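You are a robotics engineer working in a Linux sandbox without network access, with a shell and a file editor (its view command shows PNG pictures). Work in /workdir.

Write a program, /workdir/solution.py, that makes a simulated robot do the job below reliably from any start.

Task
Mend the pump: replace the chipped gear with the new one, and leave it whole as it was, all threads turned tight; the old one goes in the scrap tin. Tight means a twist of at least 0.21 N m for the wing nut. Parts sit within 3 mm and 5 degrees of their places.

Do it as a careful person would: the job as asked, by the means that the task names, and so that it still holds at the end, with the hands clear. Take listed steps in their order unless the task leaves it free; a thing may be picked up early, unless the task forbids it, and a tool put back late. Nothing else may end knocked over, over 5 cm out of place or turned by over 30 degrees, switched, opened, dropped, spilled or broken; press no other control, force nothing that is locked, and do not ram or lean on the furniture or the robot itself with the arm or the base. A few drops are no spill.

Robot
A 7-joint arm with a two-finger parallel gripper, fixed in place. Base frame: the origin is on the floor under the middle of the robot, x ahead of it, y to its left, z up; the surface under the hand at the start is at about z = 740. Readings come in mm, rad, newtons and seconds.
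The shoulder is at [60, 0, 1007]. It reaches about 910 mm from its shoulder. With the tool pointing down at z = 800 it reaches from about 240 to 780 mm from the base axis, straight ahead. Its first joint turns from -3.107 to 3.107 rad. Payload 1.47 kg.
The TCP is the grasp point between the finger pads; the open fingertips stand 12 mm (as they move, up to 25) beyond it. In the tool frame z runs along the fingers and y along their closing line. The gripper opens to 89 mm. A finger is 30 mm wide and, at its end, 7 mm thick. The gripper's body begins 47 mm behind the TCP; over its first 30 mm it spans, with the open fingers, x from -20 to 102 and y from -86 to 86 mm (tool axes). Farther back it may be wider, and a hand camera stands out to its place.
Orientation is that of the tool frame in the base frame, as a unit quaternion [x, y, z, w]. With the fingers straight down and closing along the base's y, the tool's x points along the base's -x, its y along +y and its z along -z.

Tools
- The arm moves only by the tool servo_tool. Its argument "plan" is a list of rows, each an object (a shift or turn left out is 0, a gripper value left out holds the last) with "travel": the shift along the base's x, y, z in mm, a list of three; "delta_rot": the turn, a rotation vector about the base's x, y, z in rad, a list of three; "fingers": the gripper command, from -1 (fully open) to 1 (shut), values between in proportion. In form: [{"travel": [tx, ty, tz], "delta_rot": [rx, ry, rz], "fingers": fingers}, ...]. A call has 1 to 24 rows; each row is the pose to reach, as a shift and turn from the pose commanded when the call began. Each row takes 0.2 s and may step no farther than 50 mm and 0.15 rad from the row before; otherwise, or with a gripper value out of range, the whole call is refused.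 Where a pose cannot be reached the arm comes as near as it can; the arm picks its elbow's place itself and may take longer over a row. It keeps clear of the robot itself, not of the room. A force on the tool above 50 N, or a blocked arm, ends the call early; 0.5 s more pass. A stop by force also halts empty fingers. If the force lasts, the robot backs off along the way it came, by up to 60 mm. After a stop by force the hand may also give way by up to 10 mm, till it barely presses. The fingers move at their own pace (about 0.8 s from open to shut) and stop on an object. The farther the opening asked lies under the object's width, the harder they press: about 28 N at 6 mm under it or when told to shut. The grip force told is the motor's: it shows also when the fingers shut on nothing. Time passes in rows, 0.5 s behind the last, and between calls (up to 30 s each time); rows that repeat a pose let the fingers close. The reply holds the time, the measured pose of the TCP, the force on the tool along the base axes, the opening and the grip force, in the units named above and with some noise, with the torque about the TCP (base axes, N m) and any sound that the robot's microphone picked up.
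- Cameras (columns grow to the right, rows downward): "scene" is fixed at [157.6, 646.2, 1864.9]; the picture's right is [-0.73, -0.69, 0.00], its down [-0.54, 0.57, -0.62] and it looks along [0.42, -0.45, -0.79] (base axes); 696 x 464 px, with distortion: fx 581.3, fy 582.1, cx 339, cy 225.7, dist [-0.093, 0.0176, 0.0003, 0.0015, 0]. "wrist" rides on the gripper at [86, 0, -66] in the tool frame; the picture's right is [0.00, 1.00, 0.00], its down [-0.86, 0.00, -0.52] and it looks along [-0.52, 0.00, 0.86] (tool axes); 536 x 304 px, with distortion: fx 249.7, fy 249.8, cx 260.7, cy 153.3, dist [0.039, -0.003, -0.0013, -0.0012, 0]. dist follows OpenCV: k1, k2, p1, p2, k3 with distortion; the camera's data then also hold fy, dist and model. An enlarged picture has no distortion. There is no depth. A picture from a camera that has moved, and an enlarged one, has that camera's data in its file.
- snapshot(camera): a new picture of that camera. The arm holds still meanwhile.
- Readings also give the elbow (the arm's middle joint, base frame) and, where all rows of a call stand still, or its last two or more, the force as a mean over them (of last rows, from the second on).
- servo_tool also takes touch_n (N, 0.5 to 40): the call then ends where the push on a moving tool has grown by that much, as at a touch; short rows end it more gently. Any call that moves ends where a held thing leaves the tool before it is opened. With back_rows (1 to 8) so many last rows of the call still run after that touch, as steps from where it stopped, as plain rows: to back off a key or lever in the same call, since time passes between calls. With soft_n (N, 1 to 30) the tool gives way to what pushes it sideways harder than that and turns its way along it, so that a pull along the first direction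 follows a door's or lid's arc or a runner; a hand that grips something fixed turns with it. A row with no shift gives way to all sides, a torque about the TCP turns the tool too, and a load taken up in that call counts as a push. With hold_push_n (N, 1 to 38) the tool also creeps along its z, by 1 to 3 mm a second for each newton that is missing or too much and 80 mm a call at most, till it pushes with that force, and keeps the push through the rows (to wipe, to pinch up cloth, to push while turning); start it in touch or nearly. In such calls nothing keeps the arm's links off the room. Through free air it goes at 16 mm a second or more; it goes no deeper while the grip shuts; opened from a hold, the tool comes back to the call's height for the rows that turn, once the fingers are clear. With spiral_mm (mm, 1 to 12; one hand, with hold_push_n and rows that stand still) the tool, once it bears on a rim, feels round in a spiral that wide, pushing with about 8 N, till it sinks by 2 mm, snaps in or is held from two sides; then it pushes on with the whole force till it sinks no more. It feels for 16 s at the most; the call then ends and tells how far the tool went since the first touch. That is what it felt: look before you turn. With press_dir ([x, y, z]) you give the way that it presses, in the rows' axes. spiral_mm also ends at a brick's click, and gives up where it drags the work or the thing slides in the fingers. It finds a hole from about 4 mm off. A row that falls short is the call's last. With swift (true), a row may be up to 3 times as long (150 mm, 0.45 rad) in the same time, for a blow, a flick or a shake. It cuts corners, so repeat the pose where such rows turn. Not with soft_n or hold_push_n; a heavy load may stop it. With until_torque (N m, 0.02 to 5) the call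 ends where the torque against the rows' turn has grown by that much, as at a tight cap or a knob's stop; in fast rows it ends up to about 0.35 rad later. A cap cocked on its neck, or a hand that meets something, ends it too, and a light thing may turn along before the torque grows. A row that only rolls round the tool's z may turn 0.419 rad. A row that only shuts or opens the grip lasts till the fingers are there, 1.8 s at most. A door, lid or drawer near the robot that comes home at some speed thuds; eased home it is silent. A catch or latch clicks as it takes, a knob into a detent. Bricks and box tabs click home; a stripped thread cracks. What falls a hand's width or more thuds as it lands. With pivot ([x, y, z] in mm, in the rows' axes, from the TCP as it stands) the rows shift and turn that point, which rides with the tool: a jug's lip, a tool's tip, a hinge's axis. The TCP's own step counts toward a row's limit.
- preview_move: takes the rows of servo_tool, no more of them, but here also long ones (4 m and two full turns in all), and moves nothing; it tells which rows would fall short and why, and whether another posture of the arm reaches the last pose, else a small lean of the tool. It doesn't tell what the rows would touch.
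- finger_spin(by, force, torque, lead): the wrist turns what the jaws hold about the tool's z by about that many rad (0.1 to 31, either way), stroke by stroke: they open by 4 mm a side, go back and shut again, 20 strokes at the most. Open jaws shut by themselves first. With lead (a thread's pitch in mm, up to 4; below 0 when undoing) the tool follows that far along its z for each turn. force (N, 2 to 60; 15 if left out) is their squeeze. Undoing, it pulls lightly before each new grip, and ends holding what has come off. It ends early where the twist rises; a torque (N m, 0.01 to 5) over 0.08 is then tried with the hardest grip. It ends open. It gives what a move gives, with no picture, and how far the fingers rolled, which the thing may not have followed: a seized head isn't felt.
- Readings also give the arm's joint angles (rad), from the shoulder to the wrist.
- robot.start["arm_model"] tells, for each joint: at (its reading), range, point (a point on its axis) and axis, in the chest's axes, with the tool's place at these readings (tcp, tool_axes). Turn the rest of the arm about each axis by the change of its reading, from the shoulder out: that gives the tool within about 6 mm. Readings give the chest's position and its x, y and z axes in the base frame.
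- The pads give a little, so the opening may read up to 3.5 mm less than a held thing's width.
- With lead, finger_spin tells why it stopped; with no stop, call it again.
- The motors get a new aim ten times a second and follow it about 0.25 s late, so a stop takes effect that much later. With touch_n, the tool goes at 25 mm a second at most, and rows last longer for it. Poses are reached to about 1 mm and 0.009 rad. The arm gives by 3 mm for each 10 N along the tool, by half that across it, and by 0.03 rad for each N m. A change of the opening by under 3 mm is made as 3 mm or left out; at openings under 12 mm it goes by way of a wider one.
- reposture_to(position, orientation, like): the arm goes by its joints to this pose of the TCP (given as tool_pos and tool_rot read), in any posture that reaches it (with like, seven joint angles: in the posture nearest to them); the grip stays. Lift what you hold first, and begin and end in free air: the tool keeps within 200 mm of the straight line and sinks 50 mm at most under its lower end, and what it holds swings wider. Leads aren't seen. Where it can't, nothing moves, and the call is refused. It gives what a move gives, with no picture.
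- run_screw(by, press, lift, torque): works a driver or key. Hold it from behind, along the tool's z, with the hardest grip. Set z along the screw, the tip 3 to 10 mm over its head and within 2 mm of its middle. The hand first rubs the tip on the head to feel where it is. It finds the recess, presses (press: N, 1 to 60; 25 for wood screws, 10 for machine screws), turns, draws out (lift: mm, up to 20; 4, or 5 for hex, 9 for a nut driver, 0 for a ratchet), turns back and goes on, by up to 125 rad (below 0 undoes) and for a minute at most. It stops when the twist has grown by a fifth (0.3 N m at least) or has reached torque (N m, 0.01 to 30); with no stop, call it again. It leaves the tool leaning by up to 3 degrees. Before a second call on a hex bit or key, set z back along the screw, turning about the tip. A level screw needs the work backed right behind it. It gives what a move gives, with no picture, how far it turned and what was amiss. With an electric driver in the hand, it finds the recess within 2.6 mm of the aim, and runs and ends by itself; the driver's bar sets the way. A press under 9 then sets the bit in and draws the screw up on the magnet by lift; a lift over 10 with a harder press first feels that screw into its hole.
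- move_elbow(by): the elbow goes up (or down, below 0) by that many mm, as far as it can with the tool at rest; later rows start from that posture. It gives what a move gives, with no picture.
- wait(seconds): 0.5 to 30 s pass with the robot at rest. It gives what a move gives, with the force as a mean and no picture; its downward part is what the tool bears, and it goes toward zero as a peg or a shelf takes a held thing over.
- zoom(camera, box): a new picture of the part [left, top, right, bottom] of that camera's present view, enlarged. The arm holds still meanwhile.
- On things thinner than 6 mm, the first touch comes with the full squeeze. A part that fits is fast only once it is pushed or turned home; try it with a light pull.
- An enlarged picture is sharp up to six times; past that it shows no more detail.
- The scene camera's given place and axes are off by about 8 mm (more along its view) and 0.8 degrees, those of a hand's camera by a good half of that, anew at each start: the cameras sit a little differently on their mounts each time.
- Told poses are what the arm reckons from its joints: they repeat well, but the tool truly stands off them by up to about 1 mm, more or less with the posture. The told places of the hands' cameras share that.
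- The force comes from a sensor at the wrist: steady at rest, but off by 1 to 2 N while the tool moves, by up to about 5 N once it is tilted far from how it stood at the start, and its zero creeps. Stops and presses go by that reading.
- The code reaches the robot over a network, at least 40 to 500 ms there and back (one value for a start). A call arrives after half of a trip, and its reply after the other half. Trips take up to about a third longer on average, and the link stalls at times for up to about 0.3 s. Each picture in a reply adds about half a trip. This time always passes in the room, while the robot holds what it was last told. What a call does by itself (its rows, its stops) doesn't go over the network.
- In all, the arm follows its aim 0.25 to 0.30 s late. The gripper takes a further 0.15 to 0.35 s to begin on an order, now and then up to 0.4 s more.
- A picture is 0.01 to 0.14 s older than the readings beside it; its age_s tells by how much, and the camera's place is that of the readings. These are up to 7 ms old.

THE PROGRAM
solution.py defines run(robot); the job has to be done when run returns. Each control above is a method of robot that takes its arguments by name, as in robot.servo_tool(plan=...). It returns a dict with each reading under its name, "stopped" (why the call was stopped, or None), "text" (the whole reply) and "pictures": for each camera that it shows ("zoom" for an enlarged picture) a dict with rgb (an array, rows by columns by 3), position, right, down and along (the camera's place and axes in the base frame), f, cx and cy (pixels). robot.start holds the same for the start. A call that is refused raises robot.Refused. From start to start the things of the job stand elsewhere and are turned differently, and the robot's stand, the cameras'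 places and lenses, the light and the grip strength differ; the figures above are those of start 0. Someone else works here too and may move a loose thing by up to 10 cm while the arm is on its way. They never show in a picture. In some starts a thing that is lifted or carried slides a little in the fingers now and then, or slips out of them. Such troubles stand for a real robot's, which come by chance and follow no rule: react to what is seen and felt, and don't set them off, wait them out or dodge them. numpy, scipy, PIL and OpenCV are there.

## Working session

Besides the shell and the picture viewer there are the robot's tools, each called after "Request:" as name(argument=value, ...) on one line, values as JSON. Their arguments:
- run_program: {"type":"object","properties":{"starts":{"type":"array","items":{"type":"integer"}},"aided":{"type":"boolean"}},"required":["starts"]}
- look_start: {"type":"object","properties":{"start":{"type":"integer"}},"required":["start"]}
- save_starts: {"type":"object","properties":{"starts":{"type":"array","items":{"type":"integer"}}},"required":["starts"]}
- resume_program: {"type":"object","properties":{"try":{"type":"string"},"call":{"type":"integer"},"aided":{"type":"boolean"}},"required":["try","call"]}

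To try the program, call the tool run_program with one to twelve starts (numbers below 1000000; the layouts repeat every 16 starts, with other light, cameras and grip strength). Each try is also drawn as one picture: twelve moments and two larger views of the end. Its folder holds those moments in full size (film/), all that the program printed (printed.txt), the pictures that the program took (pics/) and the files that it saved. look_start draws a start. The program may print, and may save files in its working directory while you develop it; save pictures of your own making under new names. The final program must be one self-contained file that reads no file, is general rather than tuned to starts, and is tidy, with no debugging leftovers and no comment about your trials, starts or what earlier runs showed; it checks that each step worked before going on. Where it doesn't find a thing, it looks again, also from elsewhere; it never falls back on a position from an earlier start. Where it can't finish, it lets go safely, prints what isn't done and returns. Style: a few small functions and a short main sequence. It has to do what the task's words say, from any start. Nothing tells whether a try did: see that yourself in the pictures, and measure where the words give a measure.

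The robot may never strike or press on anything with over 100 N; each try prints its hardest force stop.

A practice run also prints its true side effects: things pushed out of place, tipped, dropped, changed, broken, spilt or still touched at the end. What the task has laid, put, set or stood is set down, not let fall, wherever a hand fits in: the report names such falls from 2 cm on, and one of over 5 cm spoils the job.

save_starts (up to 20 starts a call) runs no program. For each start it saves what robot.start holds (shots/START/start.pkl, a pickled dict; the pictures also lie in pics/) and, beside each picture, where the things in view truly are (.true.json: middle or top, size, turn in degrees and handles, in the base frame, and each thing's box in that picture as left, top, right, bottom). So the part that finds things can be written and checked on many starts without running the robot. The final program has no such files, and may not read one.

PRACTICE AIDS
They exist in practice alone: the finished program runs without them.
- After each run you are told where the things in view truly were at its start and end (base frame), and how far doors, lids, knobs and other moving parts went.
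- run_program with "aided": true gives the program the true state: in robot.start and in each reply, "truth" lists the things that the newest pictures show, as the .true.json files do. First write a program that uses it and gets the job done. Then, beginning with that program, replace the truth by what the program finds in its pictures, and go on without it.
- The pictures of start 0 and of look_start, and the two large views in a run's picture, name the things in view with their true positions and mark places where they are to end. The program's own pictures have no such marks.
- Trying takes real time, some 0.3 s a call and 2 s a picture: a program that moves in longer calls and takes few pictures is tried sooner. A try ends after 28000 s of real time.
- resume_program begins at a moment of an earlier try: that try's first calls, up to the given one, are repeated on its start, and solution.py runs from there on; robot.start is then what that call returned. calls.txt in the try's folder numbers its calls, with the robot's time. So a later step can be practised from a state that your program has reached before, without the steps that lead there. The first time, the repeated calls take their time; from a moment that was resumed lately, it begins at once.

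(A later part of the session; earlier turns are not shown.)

```bash
cd /workdir; cat src/vision.py
```

```text
from parts import *


# ---------------------------------------------------------------- seeing

COMPASS = circle(1, sides=16)[:8]


def camera_pose(picture):
    axes = np.column_stack([picture[key] for key in ("right", "down", "along")])
    return pose(picture["position"], turn=Rotation.from_matrix(axes).as_rotvec())


def tones_of(rgb):
    """Brightness and two colour contrasts, on a log scale."""
    red, green, blue = cv2.split(np.log(rgb.astype(np.float32) + 20))
    return cv2.merge([(red + green + blue) / 3, red - blue, 0.8 * (red + blue - 2 * green)])


def fingers(tool, gap):
    return [(FINGER, tool @ pose((0, side * gap / 2, reach(gap)), PI / 2 - side * PI / 2)) for side in (1, -1)]


class View:
    """A picture without distortion, its colour gradients, and the shapes known to stand in the way."""

    def __init__(self, tones, camera, focus, middle, blockers=(), blur=1.0):
        self.tones, self.camera, self.focus, self.middle = tones, camera, focus, np.array(middle)
        self.blockers, self.size = list(blockers), np.array(tones.shape[1::-1])
        smooth = cv2.GaussianBlur(tones, (0, 0), blur)
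        dx, dy = (cv2.Sobel(smooth, cv2.CV_32F, k, 1 - k, scale=1 / 8) for k in (1, 0))
        tensor = cv2.merge([(dx * dx).sum(2), (dx * dy).sum(2), (dy * dy).sum(2)])
        self.tensor = np.nan_to_num(tensor)
        self.grain = 2.5 * np.sqrt(np.nanmedian(np.append(tensor[..., 0] + tensor[..., 2], 0))) + 0.004

    @property
    def eye(self):
        return self.camera[:3, 3]

    def project(self, points, camera=None):
        local = carry(inverse(self.camera if camera is None else camera), points)
        return local[..., :2] / np.maximum(local[..., 2:], 1) * self.focus + self.middle

    def scale(self, point):
        """Pixels per mm at that point."""
        return self.focus / max((point - self.eye) @ self.camera[:3, 2], 1)

    def behind(self, things):
        """The same picture, with those shapes in the way too."""
        view = copy(self)
        view.blockers = self.blockers + things
        return view

    def corrected(self, correction):
        """The same picture, as from a camera that sits differently on its mount."""
        view = copy(self)
        view.camera = self.camera @ correction
        return view

    def covered(self, things):
        """The pixels that those shapes cover."""
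        mask = np.zeros(self.size[::-1], np.uint8)
        for corners in [carry(where, solid) for shape, where in things for solid in shape.solids]:
            cv2.fillConvexPoly(mask, cv2.convexHull(self.project(corners).clip(-9999, 9999).astype(np.int32)), 1)
        return mask > 0

    def is_yellow(self, shape, where):
        shown = self.covered([(shape, where)]) & ~self.covered(self.blockers)
        return (self.tones[shown, 2] < -0.1).sum() > 0.4 * shown.sum()

    def overhead(self, centre, half, pitch):
        """The level square around centre as seen straight down from the same place, at pitch mm per pixel."""
        steps = np.arange(-half, half, pitch)
        plane = centre + np.stack(np.broadcast_arrays(-steps[None], steps[:, None], 0), -1)
        tones = cv2.GaussianBlur(self.tones, (0, 0), max(0.4 * pitch * self.scale(centre), 0.3))
        tones[self.covered(self.blockers)] = np.nan
        tones = cv2.remap(tones, self.project(plane).astype(np.float32), None, cv2.INTER_LINEAR,
                          borderValue=(np.nan,) * 3)
        offset = (self.eye - centre)[:2] * [-1, 1]
        flat = View(tones, pose(self.eye) @ FLIP, (self.eye[2] - centre[2]) / pitch, (half + offset) / pitch, blur=0.7)
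        flat.plane = plane
        return flat

    def edges(self, shape, where, most):
        """The shape's visible edge points (its own frame), their pixels and their normals in the picture."""
        points, tangents = shape.outline(carry(inverse(where), self.eye), most)
        placed = carry(where, points)
        pixels = self.project(placed)
        keep = ((pixels > 2) & (pixels < self.size - 3)).all(1)
        for other, other_pose in self.blockers:
            back = inverse(other_pose)
            keep &= ~other.hides(carry(back, placed), carry(back, self.eye))
        along = self.project(carry(where, points + 0.1 * tangents)) - pixels
        return points[keep], pixels[keep], unit(along[keep])[:, ::-1] * [1, -1]

    def strength(self, tensor, normals):
        """Gradient across the normals, and from 0 to 1 how much that looks like an edge."""
        nx, ny = normals[..., 0], normals[..., 1]
        across = np.maximum(tensor[..., 0] * nx * nx + 2 * tensor[..., 1] * nx * ny + tensor[..., 2] * ny * ny, 0)
        share = across / (tensor[..., 0] + tensor[..., 2] + 1e-9)
        return np.sqrt(across), share ** 3 * across / (across + self.grain ** 2)

    def match(self, pixels, normals, spread):
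        """For each edge point the offset along its normal to the likeliest edge, and that edge's quality."""
        steps = np.arange(-int(2.5 * spread + 2), int(2.5 * spread + 2) + 1)
        line = (pixels[:, None] + steps[:, None] * normals[:, None]).astype(np.float32)
        slope, quality = self.strength(cv2.remap(self.tensor, line, None, cv2.INTER_LINEAR), normals[:, None])
        before, here, after = slope[:, :-2], slope[:, 1:-1], slope[:, 2:]
        offsets = steps[1:-1] + 0.5 * (after - before) / np.maximum(2 * here - before - after, 1e-9)
        quality = np.where((here >= before) & (here > after), quality[:, 1:-1], 0)
        best = (quality * np.sqrt(here) * np.exp(-0.5 * (steps[1:-1] / spread) ** 2)).argmax(1)
        rows = np.arange(len(best))
        return np.clip(offsets[rows, best], steps[0], steps[-1]), quality[rows, best]

    def hits(self, shape, where):
        """For each visible edge point of the shape: from 0 to 1 how well it meets an edge, its pixel, its normal."""
        _, pixels, normals = self.edges(shape, where, 900)
        spread = max(0.8, 0.3 * self.scale(where[:3, 3]))
        offsets, quality = self.match(pixels, normals, spread) if len(pixels) else np.zeros((2, 0))
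        return quality * np.exp(-0.5 * (offsets / spread) ** 2), pixels, normals


def weakest(hits, normals, counts):
    """The share of edge points that found an edge, for the direction in which fewest did. hits[k] sums up
    counts[k] points with the normal normals[k]."""
    weights = (COMPASS[::2] @ normals.T) ** 2
    return (np.tensordot(weights / np.maximum(weights @ counts, 15)[:, None], hits, 1)).min(0)


def score(shape, where, view):
    """From 0 to 1: how much of the shape's outline the view shows at that pose."""
    hits, _, normals = view.hits(shape, where)
    return weakest(hits, normals, np.ones(len(hits)))


def telling(shape, where, other, view):
    """From 0 to 1: how well the view shows the edges that the shape has at that pose, and not at the other."""
    hits, pixels, _ = view.hits(shape, where)
    own = KDTree(view.edges(shape, other, 2000)[1]).query(pixels)[0] > view.scale(where[:3, 3])
    return (hits[own].sum() + 4) / (own.sum() + 16)


def fit(shape, where, views, freedom, start=3.0):
    """Pull the shape's edges onto the pictures' edges, which lie up to about twice start (mm) off. freedom
    holds the expected error of its pose: three shifts and three turns, in the base frame. With six more the
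    camera's own pose is refined as well. Returns the pose and the camera's correction."""
    freedom = np.r_[freedom, np.zeros(12 - len(freedom))]
    total, free = np.zeros(12), np.flatnonzero(freedom)

    def poses(change):
        return nudged(where, change[:6]), pose(change[6:9], turn=change[9:])

    for spread in np.geomspace(start, 0.3, 4 + int(start ** 0.5 * 2)):
        placed, correction = poses(total)
        pairs = []
        for view in views:
            told, view = view.camera, view.corrected(correction)
            points, pixels, normals = view.edges(shape, placed, 900)
            if len(points):
                px = max(spread * view.scale(where[:3, 3]), 0.8)
                offsets, quality = view.match(pixels, normals, px)
                pairs.append((view, told, points, normals / px, ((pixels * normals).sum(1) + offsets) / px, quality))
        if not pairs:
            break

        def misfit(change):
            moved, shift = poses(change)
            return np.concatenate([(view.project(carry(moved, points), told @ shift) * normals).sum(1) - aims
                                   for view, told, points, normals, aims, _ in pairs])

        quality, error = np.concatenate([pair[-1] for pair in pairs]), misfit(total)
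        slopes = np.column_stack([(misfit(total + 1e-3 * freedom * np.eye(12)[k]) - error) * 1e3 for k in free])
        step = np.zeros(len(free))
        for _ in range(4):
            weighted = slopes.T * (0.3 * quality / (1 + 4 * (error + slopes @ step) ** 2))
            step = -np.linalg.solve(weighted @ slopes + np.eye(len(free)), weighted @ error + total[free] / freedom[free])
        total[free] += step * freedom[free]
    return poses(total)


def varied(shape, poses):
    """The first dozen poses that differ: four at any one place, and more only of another tilt."""
    kept = []
    for where in poses:
        near = [other for other in kept if apart(shape.middle(where), shape.middle(other)) < shape.radius]
        if len(near) < 4 or all(abs(tilt_of(where) - tilt_of(other)) > 0.1 for other in near):
            kept += [where] if all(np.abs(where - other)[:3, :3].max() > 0.25 for other in near) else []
        if len(kept) == 12:
            break
    return kept


def guesses(shape, lyings, view, centre, half):
    """Slide the shape, in each of its resting poses, over the level square around centre: the best places."""
    pitch, margin, tiles = shape.radius / 22, 50, int(np.ceil(half / 55))
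    lift = UP * 0.6 * shape.corners[:, 2].max()
    flat = view.overhead(centre + lift, half + margin * pitch, pitch)
    layers = np.array([cv2.GaussianBlur(cv2.dilate(flat.strength(flat.tensor, normal)[1].astype(np.float32), None),
                                        (0, 0), 0.8) for normal in COMPASS])
    layers -= 0.7 * layers.mean(0)
    span, found = int(np.ceil(half / tiles / pitch)), []
    for x, y in product(half * ((2 * np.arange(tiles) + 1) / tiles - 1), repeat=2):
        for lying in lyings:
            where = pose(centre + [x, y, 0]) @ lying
            _, pixels, normals = flat.edges(shape, where, 160)
            turns = np.round(np.arctan2(normals[:, 1], normals[:, 0]) * 8 / PI).astype(int) % 8
            corners = np.clip(np.round(pixels).astype(int) - span, 0, flat.size - 2 * span)
            votes = np.zeros((8, 2 * span, 2 * span), np.float32)
            for k, (u, v) in zip(turns, corners):
                votes[k] += layers[k, v:v + 2 * span, u:u + 2 * span]
            _, best, _, (u, v) = cv2.minMaxLoc(weakest(votes, COMPASS, np.bincount(turns, minlength=8)))
            found.append((best, pose(((span - u) * pitch, (v - span) * pitch, 0)) @ where))
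    return varied(shape, [where for _, where in sorted(found, key=lambda pair: -pair[0])])


def standouts(view, centre, half, size):
    """Places around centre where edges of all directions crowd as on a thing of that radius, the likeliest first."""
    flat = view.overhead(centre, half, 1.5)
    xx, xy, yy = cv2.split(cv2.GaussianBlur(np.minimum(flat.tensor, 0.02).clip(-0.02), (0, 0), size / 4))
    crowd = np.sqrt(np.maximum((xx + yy) / 2 - np.hypot((xx - yy) / 2, xy), 0))
    peaks = (crowd == cv2.dilate(crowd, np.ones((int(size),) * 2))) & (crowd > 0.005)
    places = flat.plane[peaks]
    return places[np.argsort(-crowd[peaks] / (1 + np.linalg.norm(places - centre, axis=1) / half))]


def unevenness(flat, half):
    """For each place of an overhead view: how far the tones vary within half (x, y) mm and stray from the usual."""
    window = np.ones((2 * half[::-1] * flat.scale(flat.plane[0, 0])).astype(int))
    spread = sum(cv2.dilate(cv2.medianBlur(np.nan_to_num(sign * flat.tones, nan=9), 5), window, borderValue=(9,) * 3)
                 for sign in (1, -1))
    return spread.max(2) + np.nan_to_num(abs(flat.tones[..., 1] - np.nanmedian(flat.tones[..., 1])))
```

```bash
cd /workdir; cat src/hand.py src/finding.py
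```

```text
from parts import *


# ---------------------------------------------------------------- moving

SHOULDER = np.array([60.0, 0.0, 1007.0])


def state(at, yaw, lean=(0, 0)):
    """A pose of the hand: the TCP, the wrist's yaw (not wrapped) and the lean about x and y."""
    return np.r_[at[:3], yaw, lean[:2]].astype(float)


def tool_pose(of):
    return pose(of[:3], of[3], (*of[4:], 0)) @ FLIP


def state_of(tool, near_yaw):
    upright = tool @ FLIP
    lean = unit(np.cross(UP, upright[:3, 2])) * tilt_of(upright)
    return state(tool[:3, 3], near_yaw + wrap(yaw_of(upright) - near_yaw), lean)


def raised(of, by):
    return of + [0, 0, by, 0, 0, 0]


def rolled(of, by):
    return of + [0, 0, 0, by, 0, 0]


def backed(of, by):
    """Drawn back along the fingers."""
    return of - np.r_[by * tool_pose(of)[:3, 2], 0, 0, 0]


def distance(one, other):
    """How far apart two states are, with turns reckoned 30 mm from the TCP."""
    return np.linalg.norm((one - other) * [1, 1, 1, 30, 30, 30])


def bearing(point):
    return np.arctan2(point[1], point[0] - SHOULDER[0])


def wound(of):
    """The same pose with its yaw in the middle of the wrist's range."""
    return rolled(of, wrap(of[3] - bearing(of) + PI) + bearing(of) - PI - of[3])


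def eased(of):
    """About the same pose, with its yaw well inside the wrist's range."""
    return state(of, np.clip(wound(of)[3], bearing(of) - 5.9, bearing(of) - 0.3), of[4:])


def overreach(of):
    """By how many mm the wrist would be too far from the shoulder."""
    axis, inward = tool_pose(of)[:3, 2], SHOULDER - backed(of, 247)[:3]
    return np.linalg.norm(inward - 76 * unit(inward - axis * (axis @ inward))) - 642


def drawn_in(of):
    """Shifted towards the robot as far as it takes to reach it."""
    while overreach(of) > 0 and apart(of, SHOULDER) > 300:
        of = of - np.r_[5 * unit(of[:2] - SHOULDER[:2]), 0, 0, 0, 0]
    return of


class Hand:
    """Keeps the commanded pose and the newest readings, and cuts paths into rows."""

    def __init__(self, robot):
        self.robot, self.reading = robot, robot.start
        self.aim = state_of(self.tool, 0.0)

    @property
    def tool(self):
        return pose(self.reading["tool_pos"], turn=Rotation.from_quat(self.reading["tool_rot"]).as_rotvec())

    @property
    def now(self):
        return state_of(self.tool, self.aim[3])

    @property
    def gap(self):
        return self.reading["finger_gap"]

    def call(self, control, **arguments):
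        reply = getattr(self.robot, control)(**arguments)
        if "tool_pos" in reply:
            self.reading = reply
        return reply

    def unfold(self, goal):
        """Go to the goal with the elbow up, from where the whole bench is in reach."""
        self.call("reposture_to", position=goal[:3].tolist(),
                  orientation=Rotation.from_matrix(tool_pose(goal)[:3, :3]).as_quat().tolist(),
                  like=[bearing(goal), 0.1, 0, 1.3, 0, 1.2, bearing(goal) - goal[3] - PI])
        self.aim = goal

    def trim(self):
        """In free air: make up for some of the level offset between aim and hand that stops leave behind."""
        self.aim = self.aim + (self.now - self.aim) * [0.5, 0.5, 0, 0, 0, 0]

    def move(self, *path, step=40.0, roll=0.4, settle=0, **options):
        """Follow a path of hand states and finger openings (mm). Returns why it ended early, or None."""
        rows, last = [], self.aim
        for item in path:
            if np.isscalar(item):
                rows.append((last, item))
                continue
            change = item - last
            only_rolls = np.abs(np.delete(change, 3)).max() < 1e-6
            turn = (abs(change[3]) + np.hypot(*change[4:])) / (roll if only_rolls else min(roll, 0.14))
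            count = int(np.ceil(max(np.linalg.norm(change[:3]) / step, turn, 1e-9)))
            rows += [(last + change * (k + 1) / count, None) for k in range(count)]
            last = item
        rows += [(last, None)] * settle
        while rows:
            count = next((k for k, (row, _) in enumerate(rows[:24]) if abs(row[3] - self.aim[3]) > 3.2), 24)
            trouble = self.send(rows[:count], options)
            if trouble:
                return trouble
            rows = rows[count:]
        return None

    def send(self, rows, options):
        back, plan = tool_pose(self.aim)[:3, :3].T, []
        for row, gap in rows:
            plan.append({"travel": (row - self.aim)[:3].tolist(),
                         "delta_rot": Rotation.from_matrix(tool_pose(row)[:3, :3] @ back).as_rotvec().tolist()})
            if gap is not None:
                plan[-1]["fingers"] = float(np.clip(1 - 2 * gap / 89, -1, 1))
        reply = self.call("servo_tool", plan=plan, **options)
        trouble = reply["stopped"] or ("out of reach" if "out of reach" in reply["text"] else None)
        line = np.array([self.aim] + [row for row, _ in rows])
        self.aim = line[-1]
        if trouble or "hold_push_n" in options:
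            self.aim = state_of(self.tool, (line[:, 3].min() + line[:, 3].max()) / 2)
        if "on the row's line" in reply["text"]:
            line = np.concatenate([np.linspace(a, b, 50) for a, b in zip(line, line[1:])])
            self.aim = line[np.linalg.norm((line - self.aim) * [1, 1, 1, 100, 100, 100], axis=1).argmin()]
        return trouble
from vision import *
from hand import *


# ---------------------------------------------------------------- knowing where things are

HOME = (430, 130, 1050)                         # free air, where the arm sorts out its posture
FAIR, SURE, CLEAR = 0.26, 0.33, 0.46            # scores: enough where a thing is expected, anywhere, to look no further


class Setback(Exception):
    """A step didn't work out and has to be tried again."""


class Bench:
    """The hand, the things and where they were last seen, and what the hand holds."""

    def __init__(self, robot):
        self.hand = Hand(robot)
        self.lens = robot.start["pictures"]["wrist"]
        self.mount, self.correction = inverse(self.hand.tool) @ camera_pose(self.lens), np.eye(4)
        self.cap = Part("shaft cap", CAP, 0, CAP_RESTS, (18, 0, 91), 9, 8, yellow=True)
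        self.pulley = Part("pulley", PULLEY, 0, PULLEY_RESTS, (18, 0, 62), 38, 20.5)
        self.nuts = [Part("wing nut", NUT, PI, NUT_RESTS, (x, 0, 52), 12, 13, yellow=True) for x in (52, -52)]
        self.cover = Part("cover", COVER, 2 * PI, COVER_RESTS, (0, 0, 42), 58, 5)
        self.old = Part("chipped gear", GEAR, PI / 5, GEAR_RESTS, (-18, 0, 14), 28, 18)
        self.new = Part("new gear", GEAR, PI / 5, GEAR_RESTS, (-18, 0, 14), 28, 18)
        self.new.seated = False
        self.parts = [self.cap, self.pulley, *self.nuts, self.cover, self.old, self.new]
        self.pump = Thing("pump", self.assembly(), 2 * PI, side=-PI / 2, height=105)
        self.tin = Thing("scrap tin", TIN, PI, height=190)
        self.held, self.in_hand, self.charts = None, None, []
        self.setbacks, self.tried, self.bumps = 0, [], []       # of the present step: grips tried, obstacles felt

    def assembly(self):
        """The pump with those parts on it that show from outside."""
        fitted = [(part.shape, part.seat) for part in (self.cap, self.pulley, self.cover) if part.seated]
        return joined((BODY, pose()), *fitted, spacing=1.5)

    def place_parts(self):
        for part in self.parts:
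            if part.seated:
                part.pose, part.felt = self.pump.pose @ part.seat, True

    def things(self, but=None):
        """Shapes and poses of all else that is known to be on the bench."""
        others = [thing for thing in (self.pump, self.tin, *self.parts) if thing not in (but, self.held)
                  and thing.pose is not None and not (but is self.pump and thing in self.parts and thing.seated)]
        return [(BODY if thing is self.pump else thing.shape, thing.pose) for thing in others]

    def below(self, point):
        """The place on the bench under that point."""
        return np.r_[point[:2], self.pump.pose[2, 3] - 4]

    def load(self):
        return [(self.held.shape, self.hand.tool @ self.in_hand)] if self.held else []

    # ---- moving among them

    def move(self, *path, **options):
        """As Hand.move, but a stop that wasn't asked for, or a lost load, is a setback."""
        trouble, part = self.hand.move(*path, **options), self.held
        if part and ("left the tool" in (trouble or "") or self.hand.gap < 0.5 * part.width):
            self.held, part.pose, part.near = None, None, self.below(self.hand.now)
            raise Setback(f"the {part.name} slipped out of the fingers")
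        if trouble and (trouble == "out of reach" or not {"touch_n", "until_torque", "hold_push_n"} & set(options)):
            raise Setback(f"the arm stopped: {trouble}")
        return trouble

    def travel(self, goal, *opening):
        """Go to the goal over the top of everything. The hand only turns about the vertical while it is upright."""
        here, goal = self.hand.aim, wound(goal)
        ends = [here, state(here, here[3]), state(goal, goal[3]), goal]
        top = max([shape.highest(where) for shape, where in self.things()], default=900)
        hang = max([30] + [end[2] - self.held.shape.lowest(tool_pose(end) @ self.in_hand) for end in ends if self.held])
        path = [here]
        for end in ends:
            end = drawn_in(raised(end, max(top + hang + 10 - end[2], 0)))
            path += [end] if distance(end, path[-1]) > 2 else []
        self.move(*path[1:], goal, *opening)
        self.hand.trim()

    def unwind(self):
        """Bring the elbow back up, in free air, if it has wandered far to one side."""
        if abs(self.hand.reading["joint angles"][2]) > 0.6 and not self.held:
            home = eased(state(HOME, self.hand.aim[3]))
            with suppress(Setback):
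                self.travel(home)
            self.hand.unfold(home)

    def view_from(self, point, yaw, height, ahead=0.0):
        """Hold the hand that high above the point and that far short of it, with empty fingers wide open."""
        self.unwind()
        opening = [89] if not self.held and self.hand.gap < 85 else []
        self.travel(drawn_in(eased(state(carry(pose(point, yaw), (-ahead, 0, height)), yaw))), *opening)

    def side(self, thing):
        """The hand's yaw for looking at the thing and gripping it. It is another one after each setback."""
        return yaw_of(self.pump.pose) + thing.side + (0, -0.9, 0.9, PI)[self.setbacks % 4]

    # ---- looking at them

    def look(self, point=None, half=None):
        """An enlarged wrist picture that shows half mm around the point, or all that the camera sees."""
        size = np.array(self.lens["rgb"].shape[1::-1])
        box = np.r_[0, 0, size]
        if point is not None:
            local = carry(inverse(self.hand.tool @ self.mount @ self.correction), point)
            pixel = local[:2] / max(local[2], 1) * self.lens["f"] + [self.lens["cx"], self.lens["cy"]]
            margin = np.clip(half * self.lens["f"] / max(local[2], 1), 25, size[1] / 2)
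            pixel = np.clip(pixel, margin, size - margin)
            box = np.r_[pixel - margin, pixel + margin]
        picture = self.hand.call("zoom", camera="wrist", box=[int(edge) for edge in box])["pictures"]["zoom"]
        return View(tones_of(picture["rgb"]), camera_pose(picture) @ self.correction, picture["f"],
                    (picture["cx"], picture["cy"]), fingers(self.hand.tool, self.hand.gap) + self.load())

    def refine(self, thing, where, views, felt=False):
        """How surely all the views show the thing at about that pose, and the pose that suits the last one."""
        shape, spin, start = thing.shape, 0.2 if thing.period else 0, thing.shape.radius / 12 + 1
        views = [view.behind([pair for pair in self.things(thing) if pair[0] is not TIN]) for view in views]
        if thing in self.parts and not felt:
            where = fit(shape, where, views, [5, 5, 5, 0.1, 0.1, 0.2], start)[0]
        if tilt_of(where) < 0.08:
            where = pose(shape.middle(where), yaw_of(where)) @ pose(-shape.centre)
            where = fit(shape, where, views, [5, 5, 0 if felt else 3, 0, 0, spin], start)[0]
        fits = [fit(shape, where, [view], [2, 2, 0, 0, 0, spin], 1)[0] for view in views] if views[1:] else [where]
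        return min(score(shape, at, view) for at, view in zip(fits, views)), fits[-1]

    def recognise(self, thing, view, centre, half):
        """The score and pose of what looks most like the thing, resting within half mm of centre."""
        found = [self.refine(thing, where, [view]) for where in guesses(thing.shape, thing.lyings, view, centre, half)]
        found = [(sure, where) for sure, where in found
                 if (not thing.yellow or view.is_yellow(thing.shape, where)) and not self.taken(thing, where)]
        return max(found, key=lambda pair: pair[0] - 0.03 * tilt_of(pair[1]), default=(0, None))

    def taken(self, thing, where):
        """Whether something else is known to be there. A part always has room on its seat and right above it."""
        if thing not in self.parts:
            return False
        radius, core = thing.shape.radius, carry(where, [thing.shape.centre, UP * thing.belly])
        x, y, z = carry(inverse(self.pump.pose @ thing.seat), core[1])
        return (np.hypot(x, y) > 0.35 * radius or z < thing.belly - 6) and any(
            shape is not TIN and shape.contains(carry(inverse(at), core)).any()
            or shape is thing.shape and apart(shape.middle(at), core[0]) < 0.6 * radius
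            for shape, at in self.things(thing))

    def at_seat(self, part, where, within=4.0):
        """Whether the part at that pose stands upright in line with its seat."""
        return apart(where[:3, 3], (self.pump.pose @ part.seat)[:3, 3]) < within and tilt_of(where) < 0.15

    def which_end(self, part, sure, where, view):
        """The score and pose of the part as found or end for end, going by that in which the two differ."""
        other = part.reversed(where)
        if other is not None:
            surer, other = self.refine(part, other, [view])
            view = view.behind(self.things(part))
            if surer > FAIR and telling(part.shape, other, where, view) > telling(part.shape, where, other, view):
                sure, where = surer, other
        if part is self.cover and view.is_yellow(BUSH, where @ pose(yaw=PI)):
            where = where @ pose(yaw=PI)
        return sure, where

    def sight(self, thing, least, *earlier):
        """Look for the thing where it should be, then close by. Returns the view if it was seen."""
        shape = thing.shape
        view = self.look(thing.middle, shape.radius + (10 if earlier else 20))
        sure, where = self.refine(thing, thing.pose, [*earlier, view], thing.felt)
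        if sure < CLEAR or thing in self.parts and not thing.felt:
            surer, other = self.recognise(thing, view, np.r_[thing.middle[:2], shape.lowest(thing.pose)], 40)
            if surer > max(SURE, sure + (0.16 if earlier else 0.08)):
                sure, where, thing.felt = surer, thing.alike(other, thing.pose), False
        if thing in self.parts and not thing.felt:
            sure, where = self.which_end(thing, sure, where, view)
        if sure < least or self.taken(thing, where):
            return None
        thing.pose = where
        return view

    def perches(self, thing):
        """Places on the pump and in the tin where a part may have come to lie."""
        if thing not in self.parts:
            return []
        top = 52 if self.cover.seated else 42
        on_pump = [thing.seat[:3, 3], (40, 0, 10), (-40, 0, 10), (-18, 0, 25), (30, 0, top), (-30, 0, top), (18, 0, 90)]
        return [*carry(self.pump.pose, on_pump), *carry(self.tin.pose, [(-25, 0, 4), (25, 0, 4)])]

    def search(self, thing):
        """Look the bench over from several sides, and closer at all that stands out. Yields likely poses."""
        radius, tried = thing.shape.radius, []
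        half = max(0.6 * radius + 15, 40)
        for *shift, turn in [(0, 0, -0.3), (0, 0, -1.5), (0, 0, 1.5), (-80, -250, -0.3), (-80, 250, -0.3)]:
            centre, found = thing.near + [*shift, 0], []
            self.view_from(centre, bearing(centre) + turn, 260, 70)
            places = standouts(self.look().behind(self.things(thing)), centre + UP * 15, 240, min(radius, 60))
            for place in sorted([*places[:8] - UP * 15, *self.perches(thing)], key=lambda at: apart(at, centre)):
                sure, where = self.recognise(thing, self.look(place + UP * 15, 0.8 * radius + half), place, half)
                if sure > FAIR and all(apart(thing.shape.middle(where), other) > 10 for other in tried):
                    found.append((sure, where))
                    if sure > CLEAR:
                        tried.append(thing.shape.middle(where))
                        break
            yield from [where for _, where in sorted(found, key=lambda pair: -pair[0])[:2]]

    def see(self, thing, least=FAIR):
        """Look at the thing from right above, following it if it has shifted. Returns the view if it was seen."""
        for _ in range(3):
            before = thing.middle
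            self.view_from(before, self.side(thing), thing.height)
            view = self.sight(thing, least)
            if view is None or apart(before, thing.middle) < 15:
                return view
        return None

    def find(self, thing):
        """Make sure where the thing is, searching for it with an empty hand if need be. Returns a view of it."""
        last = thing.pose
        if last is not None:
            thing.near = self.below(thing.middle)
            if view := self.see(thing):
                return view
        for where in [] if self.held else self.search(thing):
            thing.pose, thing.felt = where, False
            if view := self.see(thing, SURE):
                return view
            thing.pose = last
        raise Setback(f"the {thing.name} isn't to be seen")

    def inspect(self):
        """Measure how the held part sits in the fingers."""
        shape, tool = self.held.shape, self.hand.tool
        view = self.look(shape.middle(tool @ self.in_hand), shape.radius + 6)
        view.camera, view.blockers = inverse(tool) @ view.camera, fingers(np.eye(4), self.hand.gap)
        fits = [fit(shape, pose((0, 0, slip)) @ self.in_hand, [view], [1, 0.4, 2.5, 0.005, 0.06, 0.1], 2)[0]
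                for slip in (0, -3, 3)]
        best = max(fits, key=lambda where: score(shape, where, view))
        if score(shape, best, view) > FAIR:
            self.in_hand = best
        if tilt_of(FLIP @ self.in_hand) < 0.07:
            middle = shape.middle(self.in_hand)
            self.in_hand = pose(middle) @ FLIP @ pose(yaw=yaw_of(FLIP @ self.in_hand)) @ pose(-shape.centre)

    def free_spot(self, part):
        """A bare, even place for the part, near the pump and well clear of everything."""
        half = abs(carry(pose(yaw=yaw_of(self.pump.pose)), part.shape.corners)[:, :2]).max(0) + 18
        spread = np.min([unevenness(chart, half)[::5, ::5].ravel() for chart in self.charts], axis=0)
        spots = self.charts[0].plane[::5, ::5].reshape(-1, 3)
        taken = np.vstack([carry(where, shape.points[::20]) for shape, where in self.things()])
        room = KDTree(taken[:, :2]).query(spots[:, :2])[0] - part.shape.radius
        out, away = (np.linalg.norm((spots - point)[:, :2], axis=1) for point in (SHOULDER, self.pump.middle))
        cost = 400 * spread + away + 6 * np.maximum(70 - room, 0) + 10 * np.maximum(abs(out - 480) - 160, 0)
        return spots[np.argsort(cost)[8 * self.setbacks]]
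```

```bash
cd /workdir; cat src/skills.py src/job.py
```

```text
from finding import *


# ---------------------------------------------------------------- choosing a pose for the hand

SPARE = 16                                      # how much wider than a part the fingers open
ROUGH = 100                                     # what it costs to fetch a part first and grip it anew

Plan = namedtuple("Plan", "cost goal width")


def hand_boxes(width):
    """Low and high corners of the room that one half of the hand needs to shut on that width, in the tool frame."""
    shut, wide, tip = width / 2, (width + SPARE) / 2, reach(width)
    return np.array([[(-15, shut, tip - 12), (15, wide + 7, tip)], [(-15, shut, tip - 40), (15, wide + 14, tip - 12)],
                     [(-20, shut, -47), (20, wide + 40, tip - 40)], [(-20, -1, -77), (102, 86, -47)],
                     [(-50, -1, -300), (105, 86, -77)]])


def hand_corners(width):
    corners = np.array([corner for low, high in hand_boxes(width) for corner in product(*zip(low, high))])
    return np.vstack([corners, corners * [1, -1, 1]])


def strain(bench, part, goal):
    """What it costs the arm to get there. A state that was tried before costs more."""
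    lean, twist = np.hypot(*goal[4:]), goal[3] - bearing(goal) + PI
    if overreach(goal) > 0 or lean > 1.25 or abs(twist) > 2.85 - lean:
        return np.inf
    return (3 * abs(wrap(goal[3] - bench.side(part))) + 100 * max(lean - 0.6, 0) * abs(np.cos(twist))
            + 10 * max(overreach(backed(goal, 45)) - 10, 0)
            + sum(100 * np.exp(-distance(goal, other) / 15) for other in bench.tried))


def crowding(bench, tool, width, obstacles, floor):
    """What it costs for the hand to come so near to the obstacles' points, the pump and the floor."""
    boxes, corners = hand_boxes(width), carry(tool, hand_corners(width))
    if corners[:, 2].min() < floor:
        return np.inf
    local = carry(inverse(tool), obstacles)
    local[:, 1] = abs(local[:, 1])
    clear = np.maximum(boxes[:, 0] - local[:, None], local[:, None] - boxes[:, 1]).max(2).min(1)
    return (0.2 * (np.maximum(3 - clear, 0) ** 2).sum() + 10 * (clear < 0).sum()
            + 40 * BODY.contains(carry(inverse(bench.pump.pose), corners)).sum())


def easiest(bench, part, options, floor):
    """Of the (cost, tool pose, width) options the one that the arm reaches best without touching anything."""
    obstacles = np.vstack([carry(where, shape.points[::2]) for shape, where in bench.things(part)] + bench.bumps)
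    best = Plan(np.inf, None, None)
    for cost, tool, width in sorted(options, key=lambda option: option[0]):
        if cost >= best.cost:
            break
        goal = wound(state_of(tool, 0))
        cost += strain(bench, part, goal)
        if cost < best.cost:
            cost += crowding(bench, tool, width, obstacles, floor)
        if cost < best.cost:
            best = Plan(cost, goal, width)
    return best


def goal_of(plan, part):
    if plan.goal is None:
        raise Setback(f"the hand can't get there with the {part.name}")
    return plan.goal


def grips_from_top(bench, part):
    """Along the axis of a part that stands. Far out the hand has to lean, which it can do about its closing line."""
    tips, width, pitches = part.rest.waist, part.rest.width, (0, -0.25, 0.25, -0.5, 0.5)
    if on_stud(bench, part):
        tips, pitches = wing_grip(bench, part) - part.pose[2, 3], [0]
    for spin, pitch in product((0, PI) if part.period > 1 else np.arange(20) * PI / 10, pitches):
        yield 60 * abs(pitch), (part.pose @ pose(UP * (tips + 7 * abs(pitch)), spin) @ pose(turn=(0, pitch, 0))
                                @ pose((-8 * np.sign(pitch), 0, reach(width))) @ FLIP), width


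def grips_from_side(bench, part):
    """Across the axis of a tumbled part, leaning towards its top, so that the hand can then stand it up."""
    rest, axis, waist = part.rest, part.pose[:3, 2], carry(part.pose, UP * part.rest.waist)
    line = part.pose[:3, 0] if rest.tilt == 180 else axis
    spins = np.arange(12) * PI / 6 if rest.tilt == 180 and not part.period else (0, PI)
    pitches = np.arange(-0.5, 1.1 if part is bench.cover else 0.3, 0.25)
    for spin, pitch, aside, depth in product(spins, pitches, (6, 2), range(3, 9)):
        tool = (pose(waist, np.arctan2(line[1], line[0]) + spin) @ pose(turn=(0, pitch, 0)) @ FLIP
                @ pose((aside, 0, depth - reach(rest.width))))
        left = np.arctan2(axis @ tool[:3, 0], -axis @ tool[:3, 2])      # only the long cover can be turned either way
        gain = tilt_of(part.pose) - (abs(left) if part is bench.cover else left % (2 * PI))
        yield 400 * abs(axis @ tool[:3, 1]) - (90 if rest.tilt > 90 else 30) * gain - 1.5 * depth - aside, tool, rest.width


def rough_grips(part):
    """From any side, on whatever of the part gets between the pads, best where they meet it face to face."""
    points, line = carry(part.pose, part.shape.points), part.pose[:3, 0 if part.period > 1 else 2]
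    for spin, pitch, aside in product(np.arange(24) * PI / 12, np.arange(-3, 4) * 0.3, (0, -10, 10)):
        frame = (pose(part.middle, np.arctan2(line[1], line[0]) + spin) @ pose(turn=(0, pitch, 0)) @ FLIP
                 @ pose((aside, 0, 0)))
        local = carry(inverse(frame), points)
        local = local[abs(local[:, 0]) < 15]
        for tip in local[:, 2].min() + np.array([6, 9, 12, 16, 22, 30]):
            caught = local[local[:, 2] < tip]
            low, high = caught[:, 1].min(), caught[:, 1].max()
            ends = np.array([caught[abs(caught[:, 1] - y) < 0.7].mean(0) for y in (low, high)])
            margin, width = min(tip - ends[:, 2].max(), 15 - abs(ends[:, 0]).max()), high - low
            if 2 < width < 89 - SPARE:
                cost = 20 * max(5 - margin, 0) + 150 * np.hypot(*(ends[0] - ends[1])[::2]) / width + 40 * abs(pitch)
                yield ROUGH + cost + abs(aside), frame @ pose((0, (low + high) / 2, tip - reach(width))), width


def plan_grip(bench, part):
    """Settle how to grip the part where it is, and return the hand's state for that."""
    floor = part.shape.lowest(part.pose)
    plan = proper = easiest(bench, part, (grips_from_side if part.tumbled else grips_from_top)(bench, part), floor)
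    if proper.cost > ROUGH and not part.seated and not on_stud(bench, part):
        plan = min(proper, easiest(bench, part, rough_grips(part), floor), key=lambda plan: plan.cost)
    bench.tried.append(goal_of(plan, part))
    part.width, part.rough = plan.width, plan is not proper
    return plan.goal


def plan_rest(bench, spots, tilt):
    """The hand's state for setting the held part on one of the spots, as nearly as it goes at the tilt (degrees), if any."""
    part, held, options = bench.held, FLIP @ bench.in_hand, []
    corners, upright = hand_corners(part.width), -np.arctan2(held[0, 2], held[2, 2])
    for pitch in np.arange(-12, 13) / 10 + wrap(upright, 0.1):
        tool = pose(turn=(0, pitch, 0)) @ FLIP
        lying = tool @ bench.in_hand
        drop = max(part.shape.lowest(lying) + 0.5 - carry(tool, corners)[:, 2].min(), 0)
        tool[:3, 3] = np.r_[-part.shape.middle(lying)[:2], drop - part.shape.lowest(lying)]
        cost = 20 * abs(pitch) + 3 * drop + (0 if tilt is None else 80 * abs(tilt_of(lying) - np.radians(tilt)))
        options += [(cost + 0.1 * apart(spot, spots[0]), pose(spot, yaw + yaw_of(bench.pump.pose)) @ tool, part.width)
                    for spot, yaw in product(spots, np.arange(12) * PI / 6) if drop < 12]
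    return goal_of(easiest(bench, part, options, spots[0][2]), part)


# ---------------------------------------------------------------- taking and putting down

def feel_obstacle(bench):
    """Press a little on what has stopped a fingertip, tell from the torque where that is, and draw back."""
    hand, before = bench.hand, bench.hand.reading
    hand.move(backed(hand.aim, -3), settle=2)
    force, torque = (np.subtract(hand.reading[key], before[key]) for key in ("ft_force", "wrist_torque"))
    if force @ force > 10:
        x, y, _ = np.cross(force, 1000 * torque) @ hand.tool[:3, :3] / (force @ force)
        bench.bumps.append(carry(hand.tool, (x, y, reach(hand.gap))) + lathe((3, 0), (7, 0), (5, -4)))
    hand.move(backed(hand.aim, 20))


def grasp(bench, part):
    """Look at the part from above and again from close by, and shut the fingers on it."""
    far = bench.find(part)
    goal, before = plan_grip(bench, part), part.pose
    clear = max(part.shape.highest(part.pose) - backed(goal, -reach(part.width))[2] + 10, 24)
    bench.travel(drawn_in(backed(goal, clear + 45)), part.width + SPARE)
    bench.move(backed(goal, clear + 10))
    seen = bench.sight(part, FAIR, far)
    change, shift = part.pose @ inverse(before), part.middle - part.shape.middle(before)
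    if not seen or np.linalg.norm(shift) > 12 or Rotation.from_matrix(change[:3, :3]).magnitude() > 0.35:
        raise Setback(f"the {part.name} has moved")
    goal = goal + np.r_[shift, 0, 0, 0] if part.tumbled or part.rough else state_of(change @ tool_pose(goal), goal[3])
    bench.move(backed(goal, clear))
    if bench.move(goal, step=5, settle=1, touch_n=5) and np.linalg.norm((bench.hand.now - goal)[:3]) > 3:
        feel_obstacle(bench)
        raise Setback(f"something is in the way at the {part.name}")
    bench.move(0)
    if abs(bench.hand.gap - part.width) > (0.4 * part.width if part.rough else 2.5):
        raise Setback(f"the fingers missed the {part.name}")


def take(bench, part):
    """Grip the part, free it and lift it."""
    grasp(bench, part)
    if on_stud(bench, part):
        unscrew(bench, part)
    start, rise = bench.hand.aim, 8 + part.slide * bench.at_seat(part, part.pose)
    bench.in_hand = inverse(bench.hand.tool) @ part.pose
    if not part.rough:
        bench.in_hand[1, 3] = 0                 # the fingers have centred it
    bench.held, part.seated = part, False
    if bench.move(raised(start, rise), step=5, touch_n=30 if part is bench.cap else 12):
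        bench.move(start, step=3, touch_n=20)
        let_go(bench)
        raise Setback(f"the {part.name} is stuck")
    bench.move(drawn_in(raised(bench.hand.aim, 25)))
    bench.inspect()


def held_straight(bench):
    return not bench.held.rough and tilt_of(FLIP @ bench.in_hand) < 0.12


def let_go(bench):
    part = bench.held
    part.pose = bench.hand.tool @ bench.in_hand
    part.felt, bench.held = held_straight(bench) and tilt_of(part.pose) < 0.08, None
    bench.move(bench.hand.gap + SPARE, bench.hand.aim, backed(bench.hand.aim, 36), step=18)


def set_down(bench, spots, tilt=None):
    """Lower the held part on one of the spots till it touches, and let go."""
    goal = plan_rest(bench, spots, tilt)
    bench.travel(drawn_in(raised(goal, 45)))
    bench.move(raised(goal, 18))
    if not bench.move(raised(goal, -22), step=3, touch_n=3):
        raise Setback("there is nothing to set it on")
    let_go(bench)


def park(bench):
    """Set the held part down on the bench: upright, or else as it lay if it was only to be fetched."""
    part = bench.held
    set_down(bench, [bench.free_spot(part)], part.rest.tilt if part.rough else part.rest.via)


# ---------------------------------------------------------------- wing nuts

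THREAD = 6.3                                    # how high over its seat a nut begins to bite


def on_stud(bench, part):
    return part in bench.nuts and any(bench.at_seat(nut, part.pose) for nut in bench.nuts)


def wing_grip(bench, nut):
    """The fingertips' height on the wings of a nut on its stud: they have to shut above the stud's end."""
    return max(nut.pose[2, 3] + nut.rest.waist, bench.pump.pose[2, 3] + 65.3)


def is_fast(bench):
    """Whether what the fingers hold withstands a light pull."""
    hand, before = bench.hand, bench.hand.now[2]
    bench.move(raised(hand.aim, 3), settle=1)
    risen = hand.now[2] - before
    bench.move(raised(hand.aim, -3))
    return risen < 1.5


def stroke(bench, nut, way, **options):
    """Turn the gripped nut by about half a turn, off (1) or on (-1), after a new grip if the wrist needs it."""
    hand = bench.hand
    end = bearing(hand.aim) - 3 + 1.6 * way
    if (end - hand.aim[3]) * way < 0.5:
        grip = state((*nut.pose[:2, 3], wing_grip(bench, nut) + reach(nut.width)), hand.aim[3])
        again = rolled(grip, -way * PI)
        bench.move(14, raised(grip, 12), raised(again, 12), again, again, 0)
        if abs(hand.gap - nut.width) > 1.5:
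            raise Setback("the fingers missed the wings")
    start = hand.aim[3]
    stopped = bench.move(rolled(hand.aim, end - start), **options)
    turned = hand.aim[3] - start
    nut.pose = pose(nut.pose[:3, 3] + UP * turned / (2 * PI), yaw_of(nut.pose) + turned)      # 1 mm pitch
    return stopped


def unscrew(bench, nut):
    for _ in range(20):
        stroke(bench, nut, 1)
        if nut.pose[2, 3] > (bench.pump.pose @ nut.seat)[2, 3] + 4 and not is_fast(bench):
            return
    raise Setback("the wing nut doesn't come off")


def tighten(bench):
    """Turn on in small steps till the twist is well over 0.21 N m. Returns whether it got there."""
    twists = [0.0]
    for _ in range(14):
        bench.move(rolled(bench.hand.aim, -0.05), settle=1)
        twists.append(bench.hand.reading["wrist_torque"][2])
        if min(twists[-2:]) > 0.3:
            return True
    return False


def screw_on(bench, nut):
    """Turn the held nut, which rests on its stud, down tight."""
    bench.held, nut.pose = None, bench.hand.tool @ bench.in_hand
    tight, caught = (bench.pump.pose @ nut.seat)[2, 3], False
    for _ in range(24):
        if not caught:
            nut.pose[2, 3] = tight + THREAD
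        if stroke(bench, nut, -1, until_torque=0.15, roll=0.4 if nut.pose[2, 3] > tight + 2 else 0.2) and tighten(bench):
            nut.seat = pose(nut.seat[:3, 3], bench.hand.now[3] - yaw_of(bench.pump.pose))
            bench.held, bench.in_hand = nut, inverse(bench.hand.tool) @ bench.pump.pose @ nut.seat
            return
        caught = caught or is_fast(bench)
    raise Setback("the wing nut doesn't get tight")


# ---------------------------------------------------------------- fitting

def mesh(bench, view):
    """Turn the gears' seat so that their teeth fall between those of the drive gear."""
    starts = [bench.pump.pose @ pose((18, 0, 14.3), k * PI / 20) for k in range(4)]
    fits = [fit(DRIVE, where, [view], [0.3, 0.3, 0, 0, 0, 0.2], 2)[0] for where in starts]
    drive = max(fits, key=lambda where: score(DRIVE, where, view))
    bench.old.seat = bench.new.seat = pose(bench.new.seat[:3, 3], PI / 10 - yaw_of(inverse(bench.pump.pose) @ drive))


def locate_pump(bench):
    """Look at the pump, and so at the seats of all its parts."""
    for part in bench.parts:
        if part.pose is None:                   # it has fallen, and may lie on the pump and hide it
            bench.find(part)
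    pump, height = bench.pump, bench.pump.pose[2, 3]
    pump.shape = bench.assembly()
    view = bench.find(pump)
    if not pump.felt:
        pump.pose[2, 3], pump.felt = height, True
        view = bench.find(pump)
    if not bench.cover.seated:
        mesh(bench, view)
    bench.place_parts()


def push_in(bench, height):
    """Lower the held part till it rests with the hand below that height, feeling for the way if it stops above."""
    hand, part = bench.hand, bench.held
    sway = 4 / part.shape.radius

    def arrives(slack=0.0):
        if not bench.move(raised(hand.aim, height - 14 - hand.aim[2]), step=4, touch_n=4):
            raise Setback(f"the {part.name} missed its seat")
        return hand.now[2] < height + slack

    arrives()                                   # a first stop may be no more than a jolt
    if arrives():
        return
    for _ in range(2):
        bench.move(settle=2, hold_push_n=8, spiral_mm=3)
        if arrives(1.5):
            return
        bench.move(rolled(hand.aim, sway), rolled(hand.aim, -sway), hand.aim, roll=sway / 4, hold_push_n=4)
        if arrives(1.5):
            return
    bench.move(raised(hand.aim, part.slide + 8), step=6)
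    raise Setback(f"the {part.name} doesn't go in")


def insert(bench, part):
    """Bring the held part over its seat and slide it down."""
    proud = 8 if part in (bench.cap, *bench.nuts) else 3.5      # how high over its seat it may come to rest
    seat, above = pose(UP * proud) @ bench.pump.pose @ part.seat, 115 - proud - part.seat[2, 3]
    spins = np.arange(0, 2 * PI - 0.01, part.period if part in (bench.new, bench.cover) else PI / 10)
    options = [(0, seat @ pose(yaw=spin) @ inverse(bench.in_hand), part.width) for spin in spins]
    goal = goal_of(easiest(bench, part, options, bench.pump.pose[2, 3]), part)
    target = tool_pose(goal) @ bench.in_hand
    bench.travel(raised(goal, above))
    bench.inspect()
    goal = state_of(target @ inverse(bench.in_hand), goal[3])
    bench.move(raised(goal, above - 5))
    push_in(bench, goal[2])


def snap_on(bench):
    for force in (10, 15, 20):
        bench.move(raised(bench.hand.aim, -14), step=2, touch_n=force)
    if not is_fast(bench):
        raise Setback("the cap doesn't hold")
    bench.move(raised(bench.hand.aim, -8), step=2, touch_n=12)
from skills import *


# ---------------------------------------------------------------- the job

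AHEAD = np.array([600.0, 150.0, 750.0])         # where the search for the pump begins


def align(shape, views, where, correction, shift):
    """Fit the pump's pose and the camera's mount to the views, starting with both shifted alike in the first view.
    Returns the poorest view's score, the pose and the mount's correction."""
    correction = correction @ pose(shift @ views[0].corrected(correction).camera[:3, :3])
    views = [view.corrected(correction) for view in views]
    where, rest = fit(shape, pose(shift) @ where, views[1:], [5, 5, 0, 0, 0, 0.05, 6, 6, 6, 0.02, 0.02, 0.02], 10)
    return min(score(shape, where, view.corrected(rest)) for view in views), where, correction @ rest


def feel_height(bench, where):
    """Touch the cap. Returns how much higher the pump stands than at that pose."""
    top = state(carry(where, (18, 0, 107 + reach(0))), bench.hand.aim[3])
    bench.travel(raised(top, 20), 0)
    if not bench.move(raised(top, -20), step=2, touch_n=2):
        raise Setback("the pump isn't where it was seen")
    height = bench.hand.now[2] - top[2]
    bench.move(raised(top, 40))
    return height


def calibrate(bench):
    """Find the pump, and from views all round it and a touch both its place and the camera's true one."""
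    pump = bench.pump
    pump.near = AHEAD
    views = [bench.find(pump)]
    for k, side in enumerate((35, -35, -35, 35)):
        yaw = bearing(pump.middle) - 0.3 - k * PI / 2
        bench.view_from(carry(pose(pump.middle, yaw), (0, side, 0)), yaw, pump.height, 10)
        views.append(bench.look(pump.middle, 75))
    fits = [align(pump.shape, views, pump.pose, pose(), shift) for shift in level([(0, 0), *circle(11, sides=6)], 0)]
    sure, where, correction = max(fits, key=lambda found: found[0])
    if sure < FAIR:
        raise Setback("the views of the pump disagree")
    _, pump.pose, correction = align(pump.shape, views, where, correction, UP * feel_height(bench, where))
    bench.correction, pump.felt = bench.correction @ correction, True
    bench.place_parts()


def survey(bench):
    """Chart the bench before the pump, and find the tin and the new gear."""
    foot = bench.below(bench.pump.middle)
    before, bench.charts = foot - np.r_[150 * unit((foot - SHOULDER)[:2]), 0], []
    for side in (130, -130):
        bench.view_from(before + [0, side, 0], bearing(before) - 0.3, 300, 70)
        bench.charts.append(bench.look().overhead(before, 340, 2.0))
    for thing in (bench.tin, bench.new):
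        thing.near = bench.below(carry(bench.pump.pose, (-170, 0, 0)))
        bench.find(thing)


def take_off(bench, part):
    locate_pump(bench)
    take(bench, part)
    park(bench)


def scrap(bench, gear):
    """Stand the gear in the tin and see that it is there."""
    tin = bench.tin

    def is_in_tin():
        bench.find(gear)
        return (np.abs(carry(inverse(tin.pose), gear.middle)) < (55, 40, 35)).all()

    bench.find(tin)
    locate_pump(bench)
    if bench.setbacks > 3 and is_in_tin():
        return
    take(bench, gear)
    bench.find(tin)
    set_down(bench, [carry(tin.pose, (x, y, 4)) for x in (0, -30, 30) for y in (0, -16, 16)])
    if not is_in_tin():
        raise Setback("the chipped gear isn't in the tin")


def take_straight(bench, part):
    """Take the part, and stand it up and take it anew till it is held from its top."""
    for _ in range(4):
        take(bench, part)
        if held_straight(bench):
            return
        park(bench)
    raise Setback(f"the {part.name} doesn't stand up")


def put_on(bench, part):
    """Fit the part to the pump, make it fast, and see that it sits right."""
    locate_pump(bench)
    take_straight(bench, part)
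    insert(bench, part)
    if part is bench.cap:
        snap_on(bench)
    if part in bench.nuts:
        screw_on(bench, part)
    let_go(bench)
    part.seated = True
    locate_pump(bench)
    part.seated = bool(bench.see(part)) and bench.at_seat(part, part.pose, within=2.5)
    if not part.seated:
        raise Setback(f"the {part.name} doesn't sit right")


def free_hand(bench):
    """After a setback: put down what is held, or else open the fingers and draw them back."""
    hand = bench.hand
    if bench.held:
        park(bench)
    else:
        hand.move(min(hand.gap + SPARE, 89), hand.aim, drawn_in(backed(hand.aim, 40)))


def persist(bench, step, *arguments):
    """Do a step, again after each setback. Returns whether it worked."""
    bench.tried, bench.bumps = [], []
    for bench.setbacks in range(16):
        try:
            if bench.setbacks:
                free_hand(bench)
            step(bench, *arguments)
            return True
        except (Setback, bench.hand.robot.Refused) as setback:
            print(f"Setback: {setback}.")
    return False


def run(robot):
    bench = Bench(robot)
    bench.hand.unfold(state(HOME, 0))
    outer = [bench.cap, bench.pulley, *bench.nuts, bench.cover]
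    steps = ([("find the pump", calibrate), ("find the tin and the new gear", survey)]
             + [(f"take off the {part.name}", take_off, part) for part in outer]
             + [("put the chipped gear in the tin", scrap, bench.old)]
             + [(f"fit the {part.name}", put_on, part) for part in [bench.new, *outer[::-1]]])
    while steps and persist(bench, *steps[0][1:]):
        steps.pop(0)
    persist(bench, free_hand)
    bench.hand.move(drawn_in(raised(bench.hand.aim, 80)))
    print("Not done: " + ", ".join(step[0] for step in steps) + "." if steps else "The pump is mended.")
```

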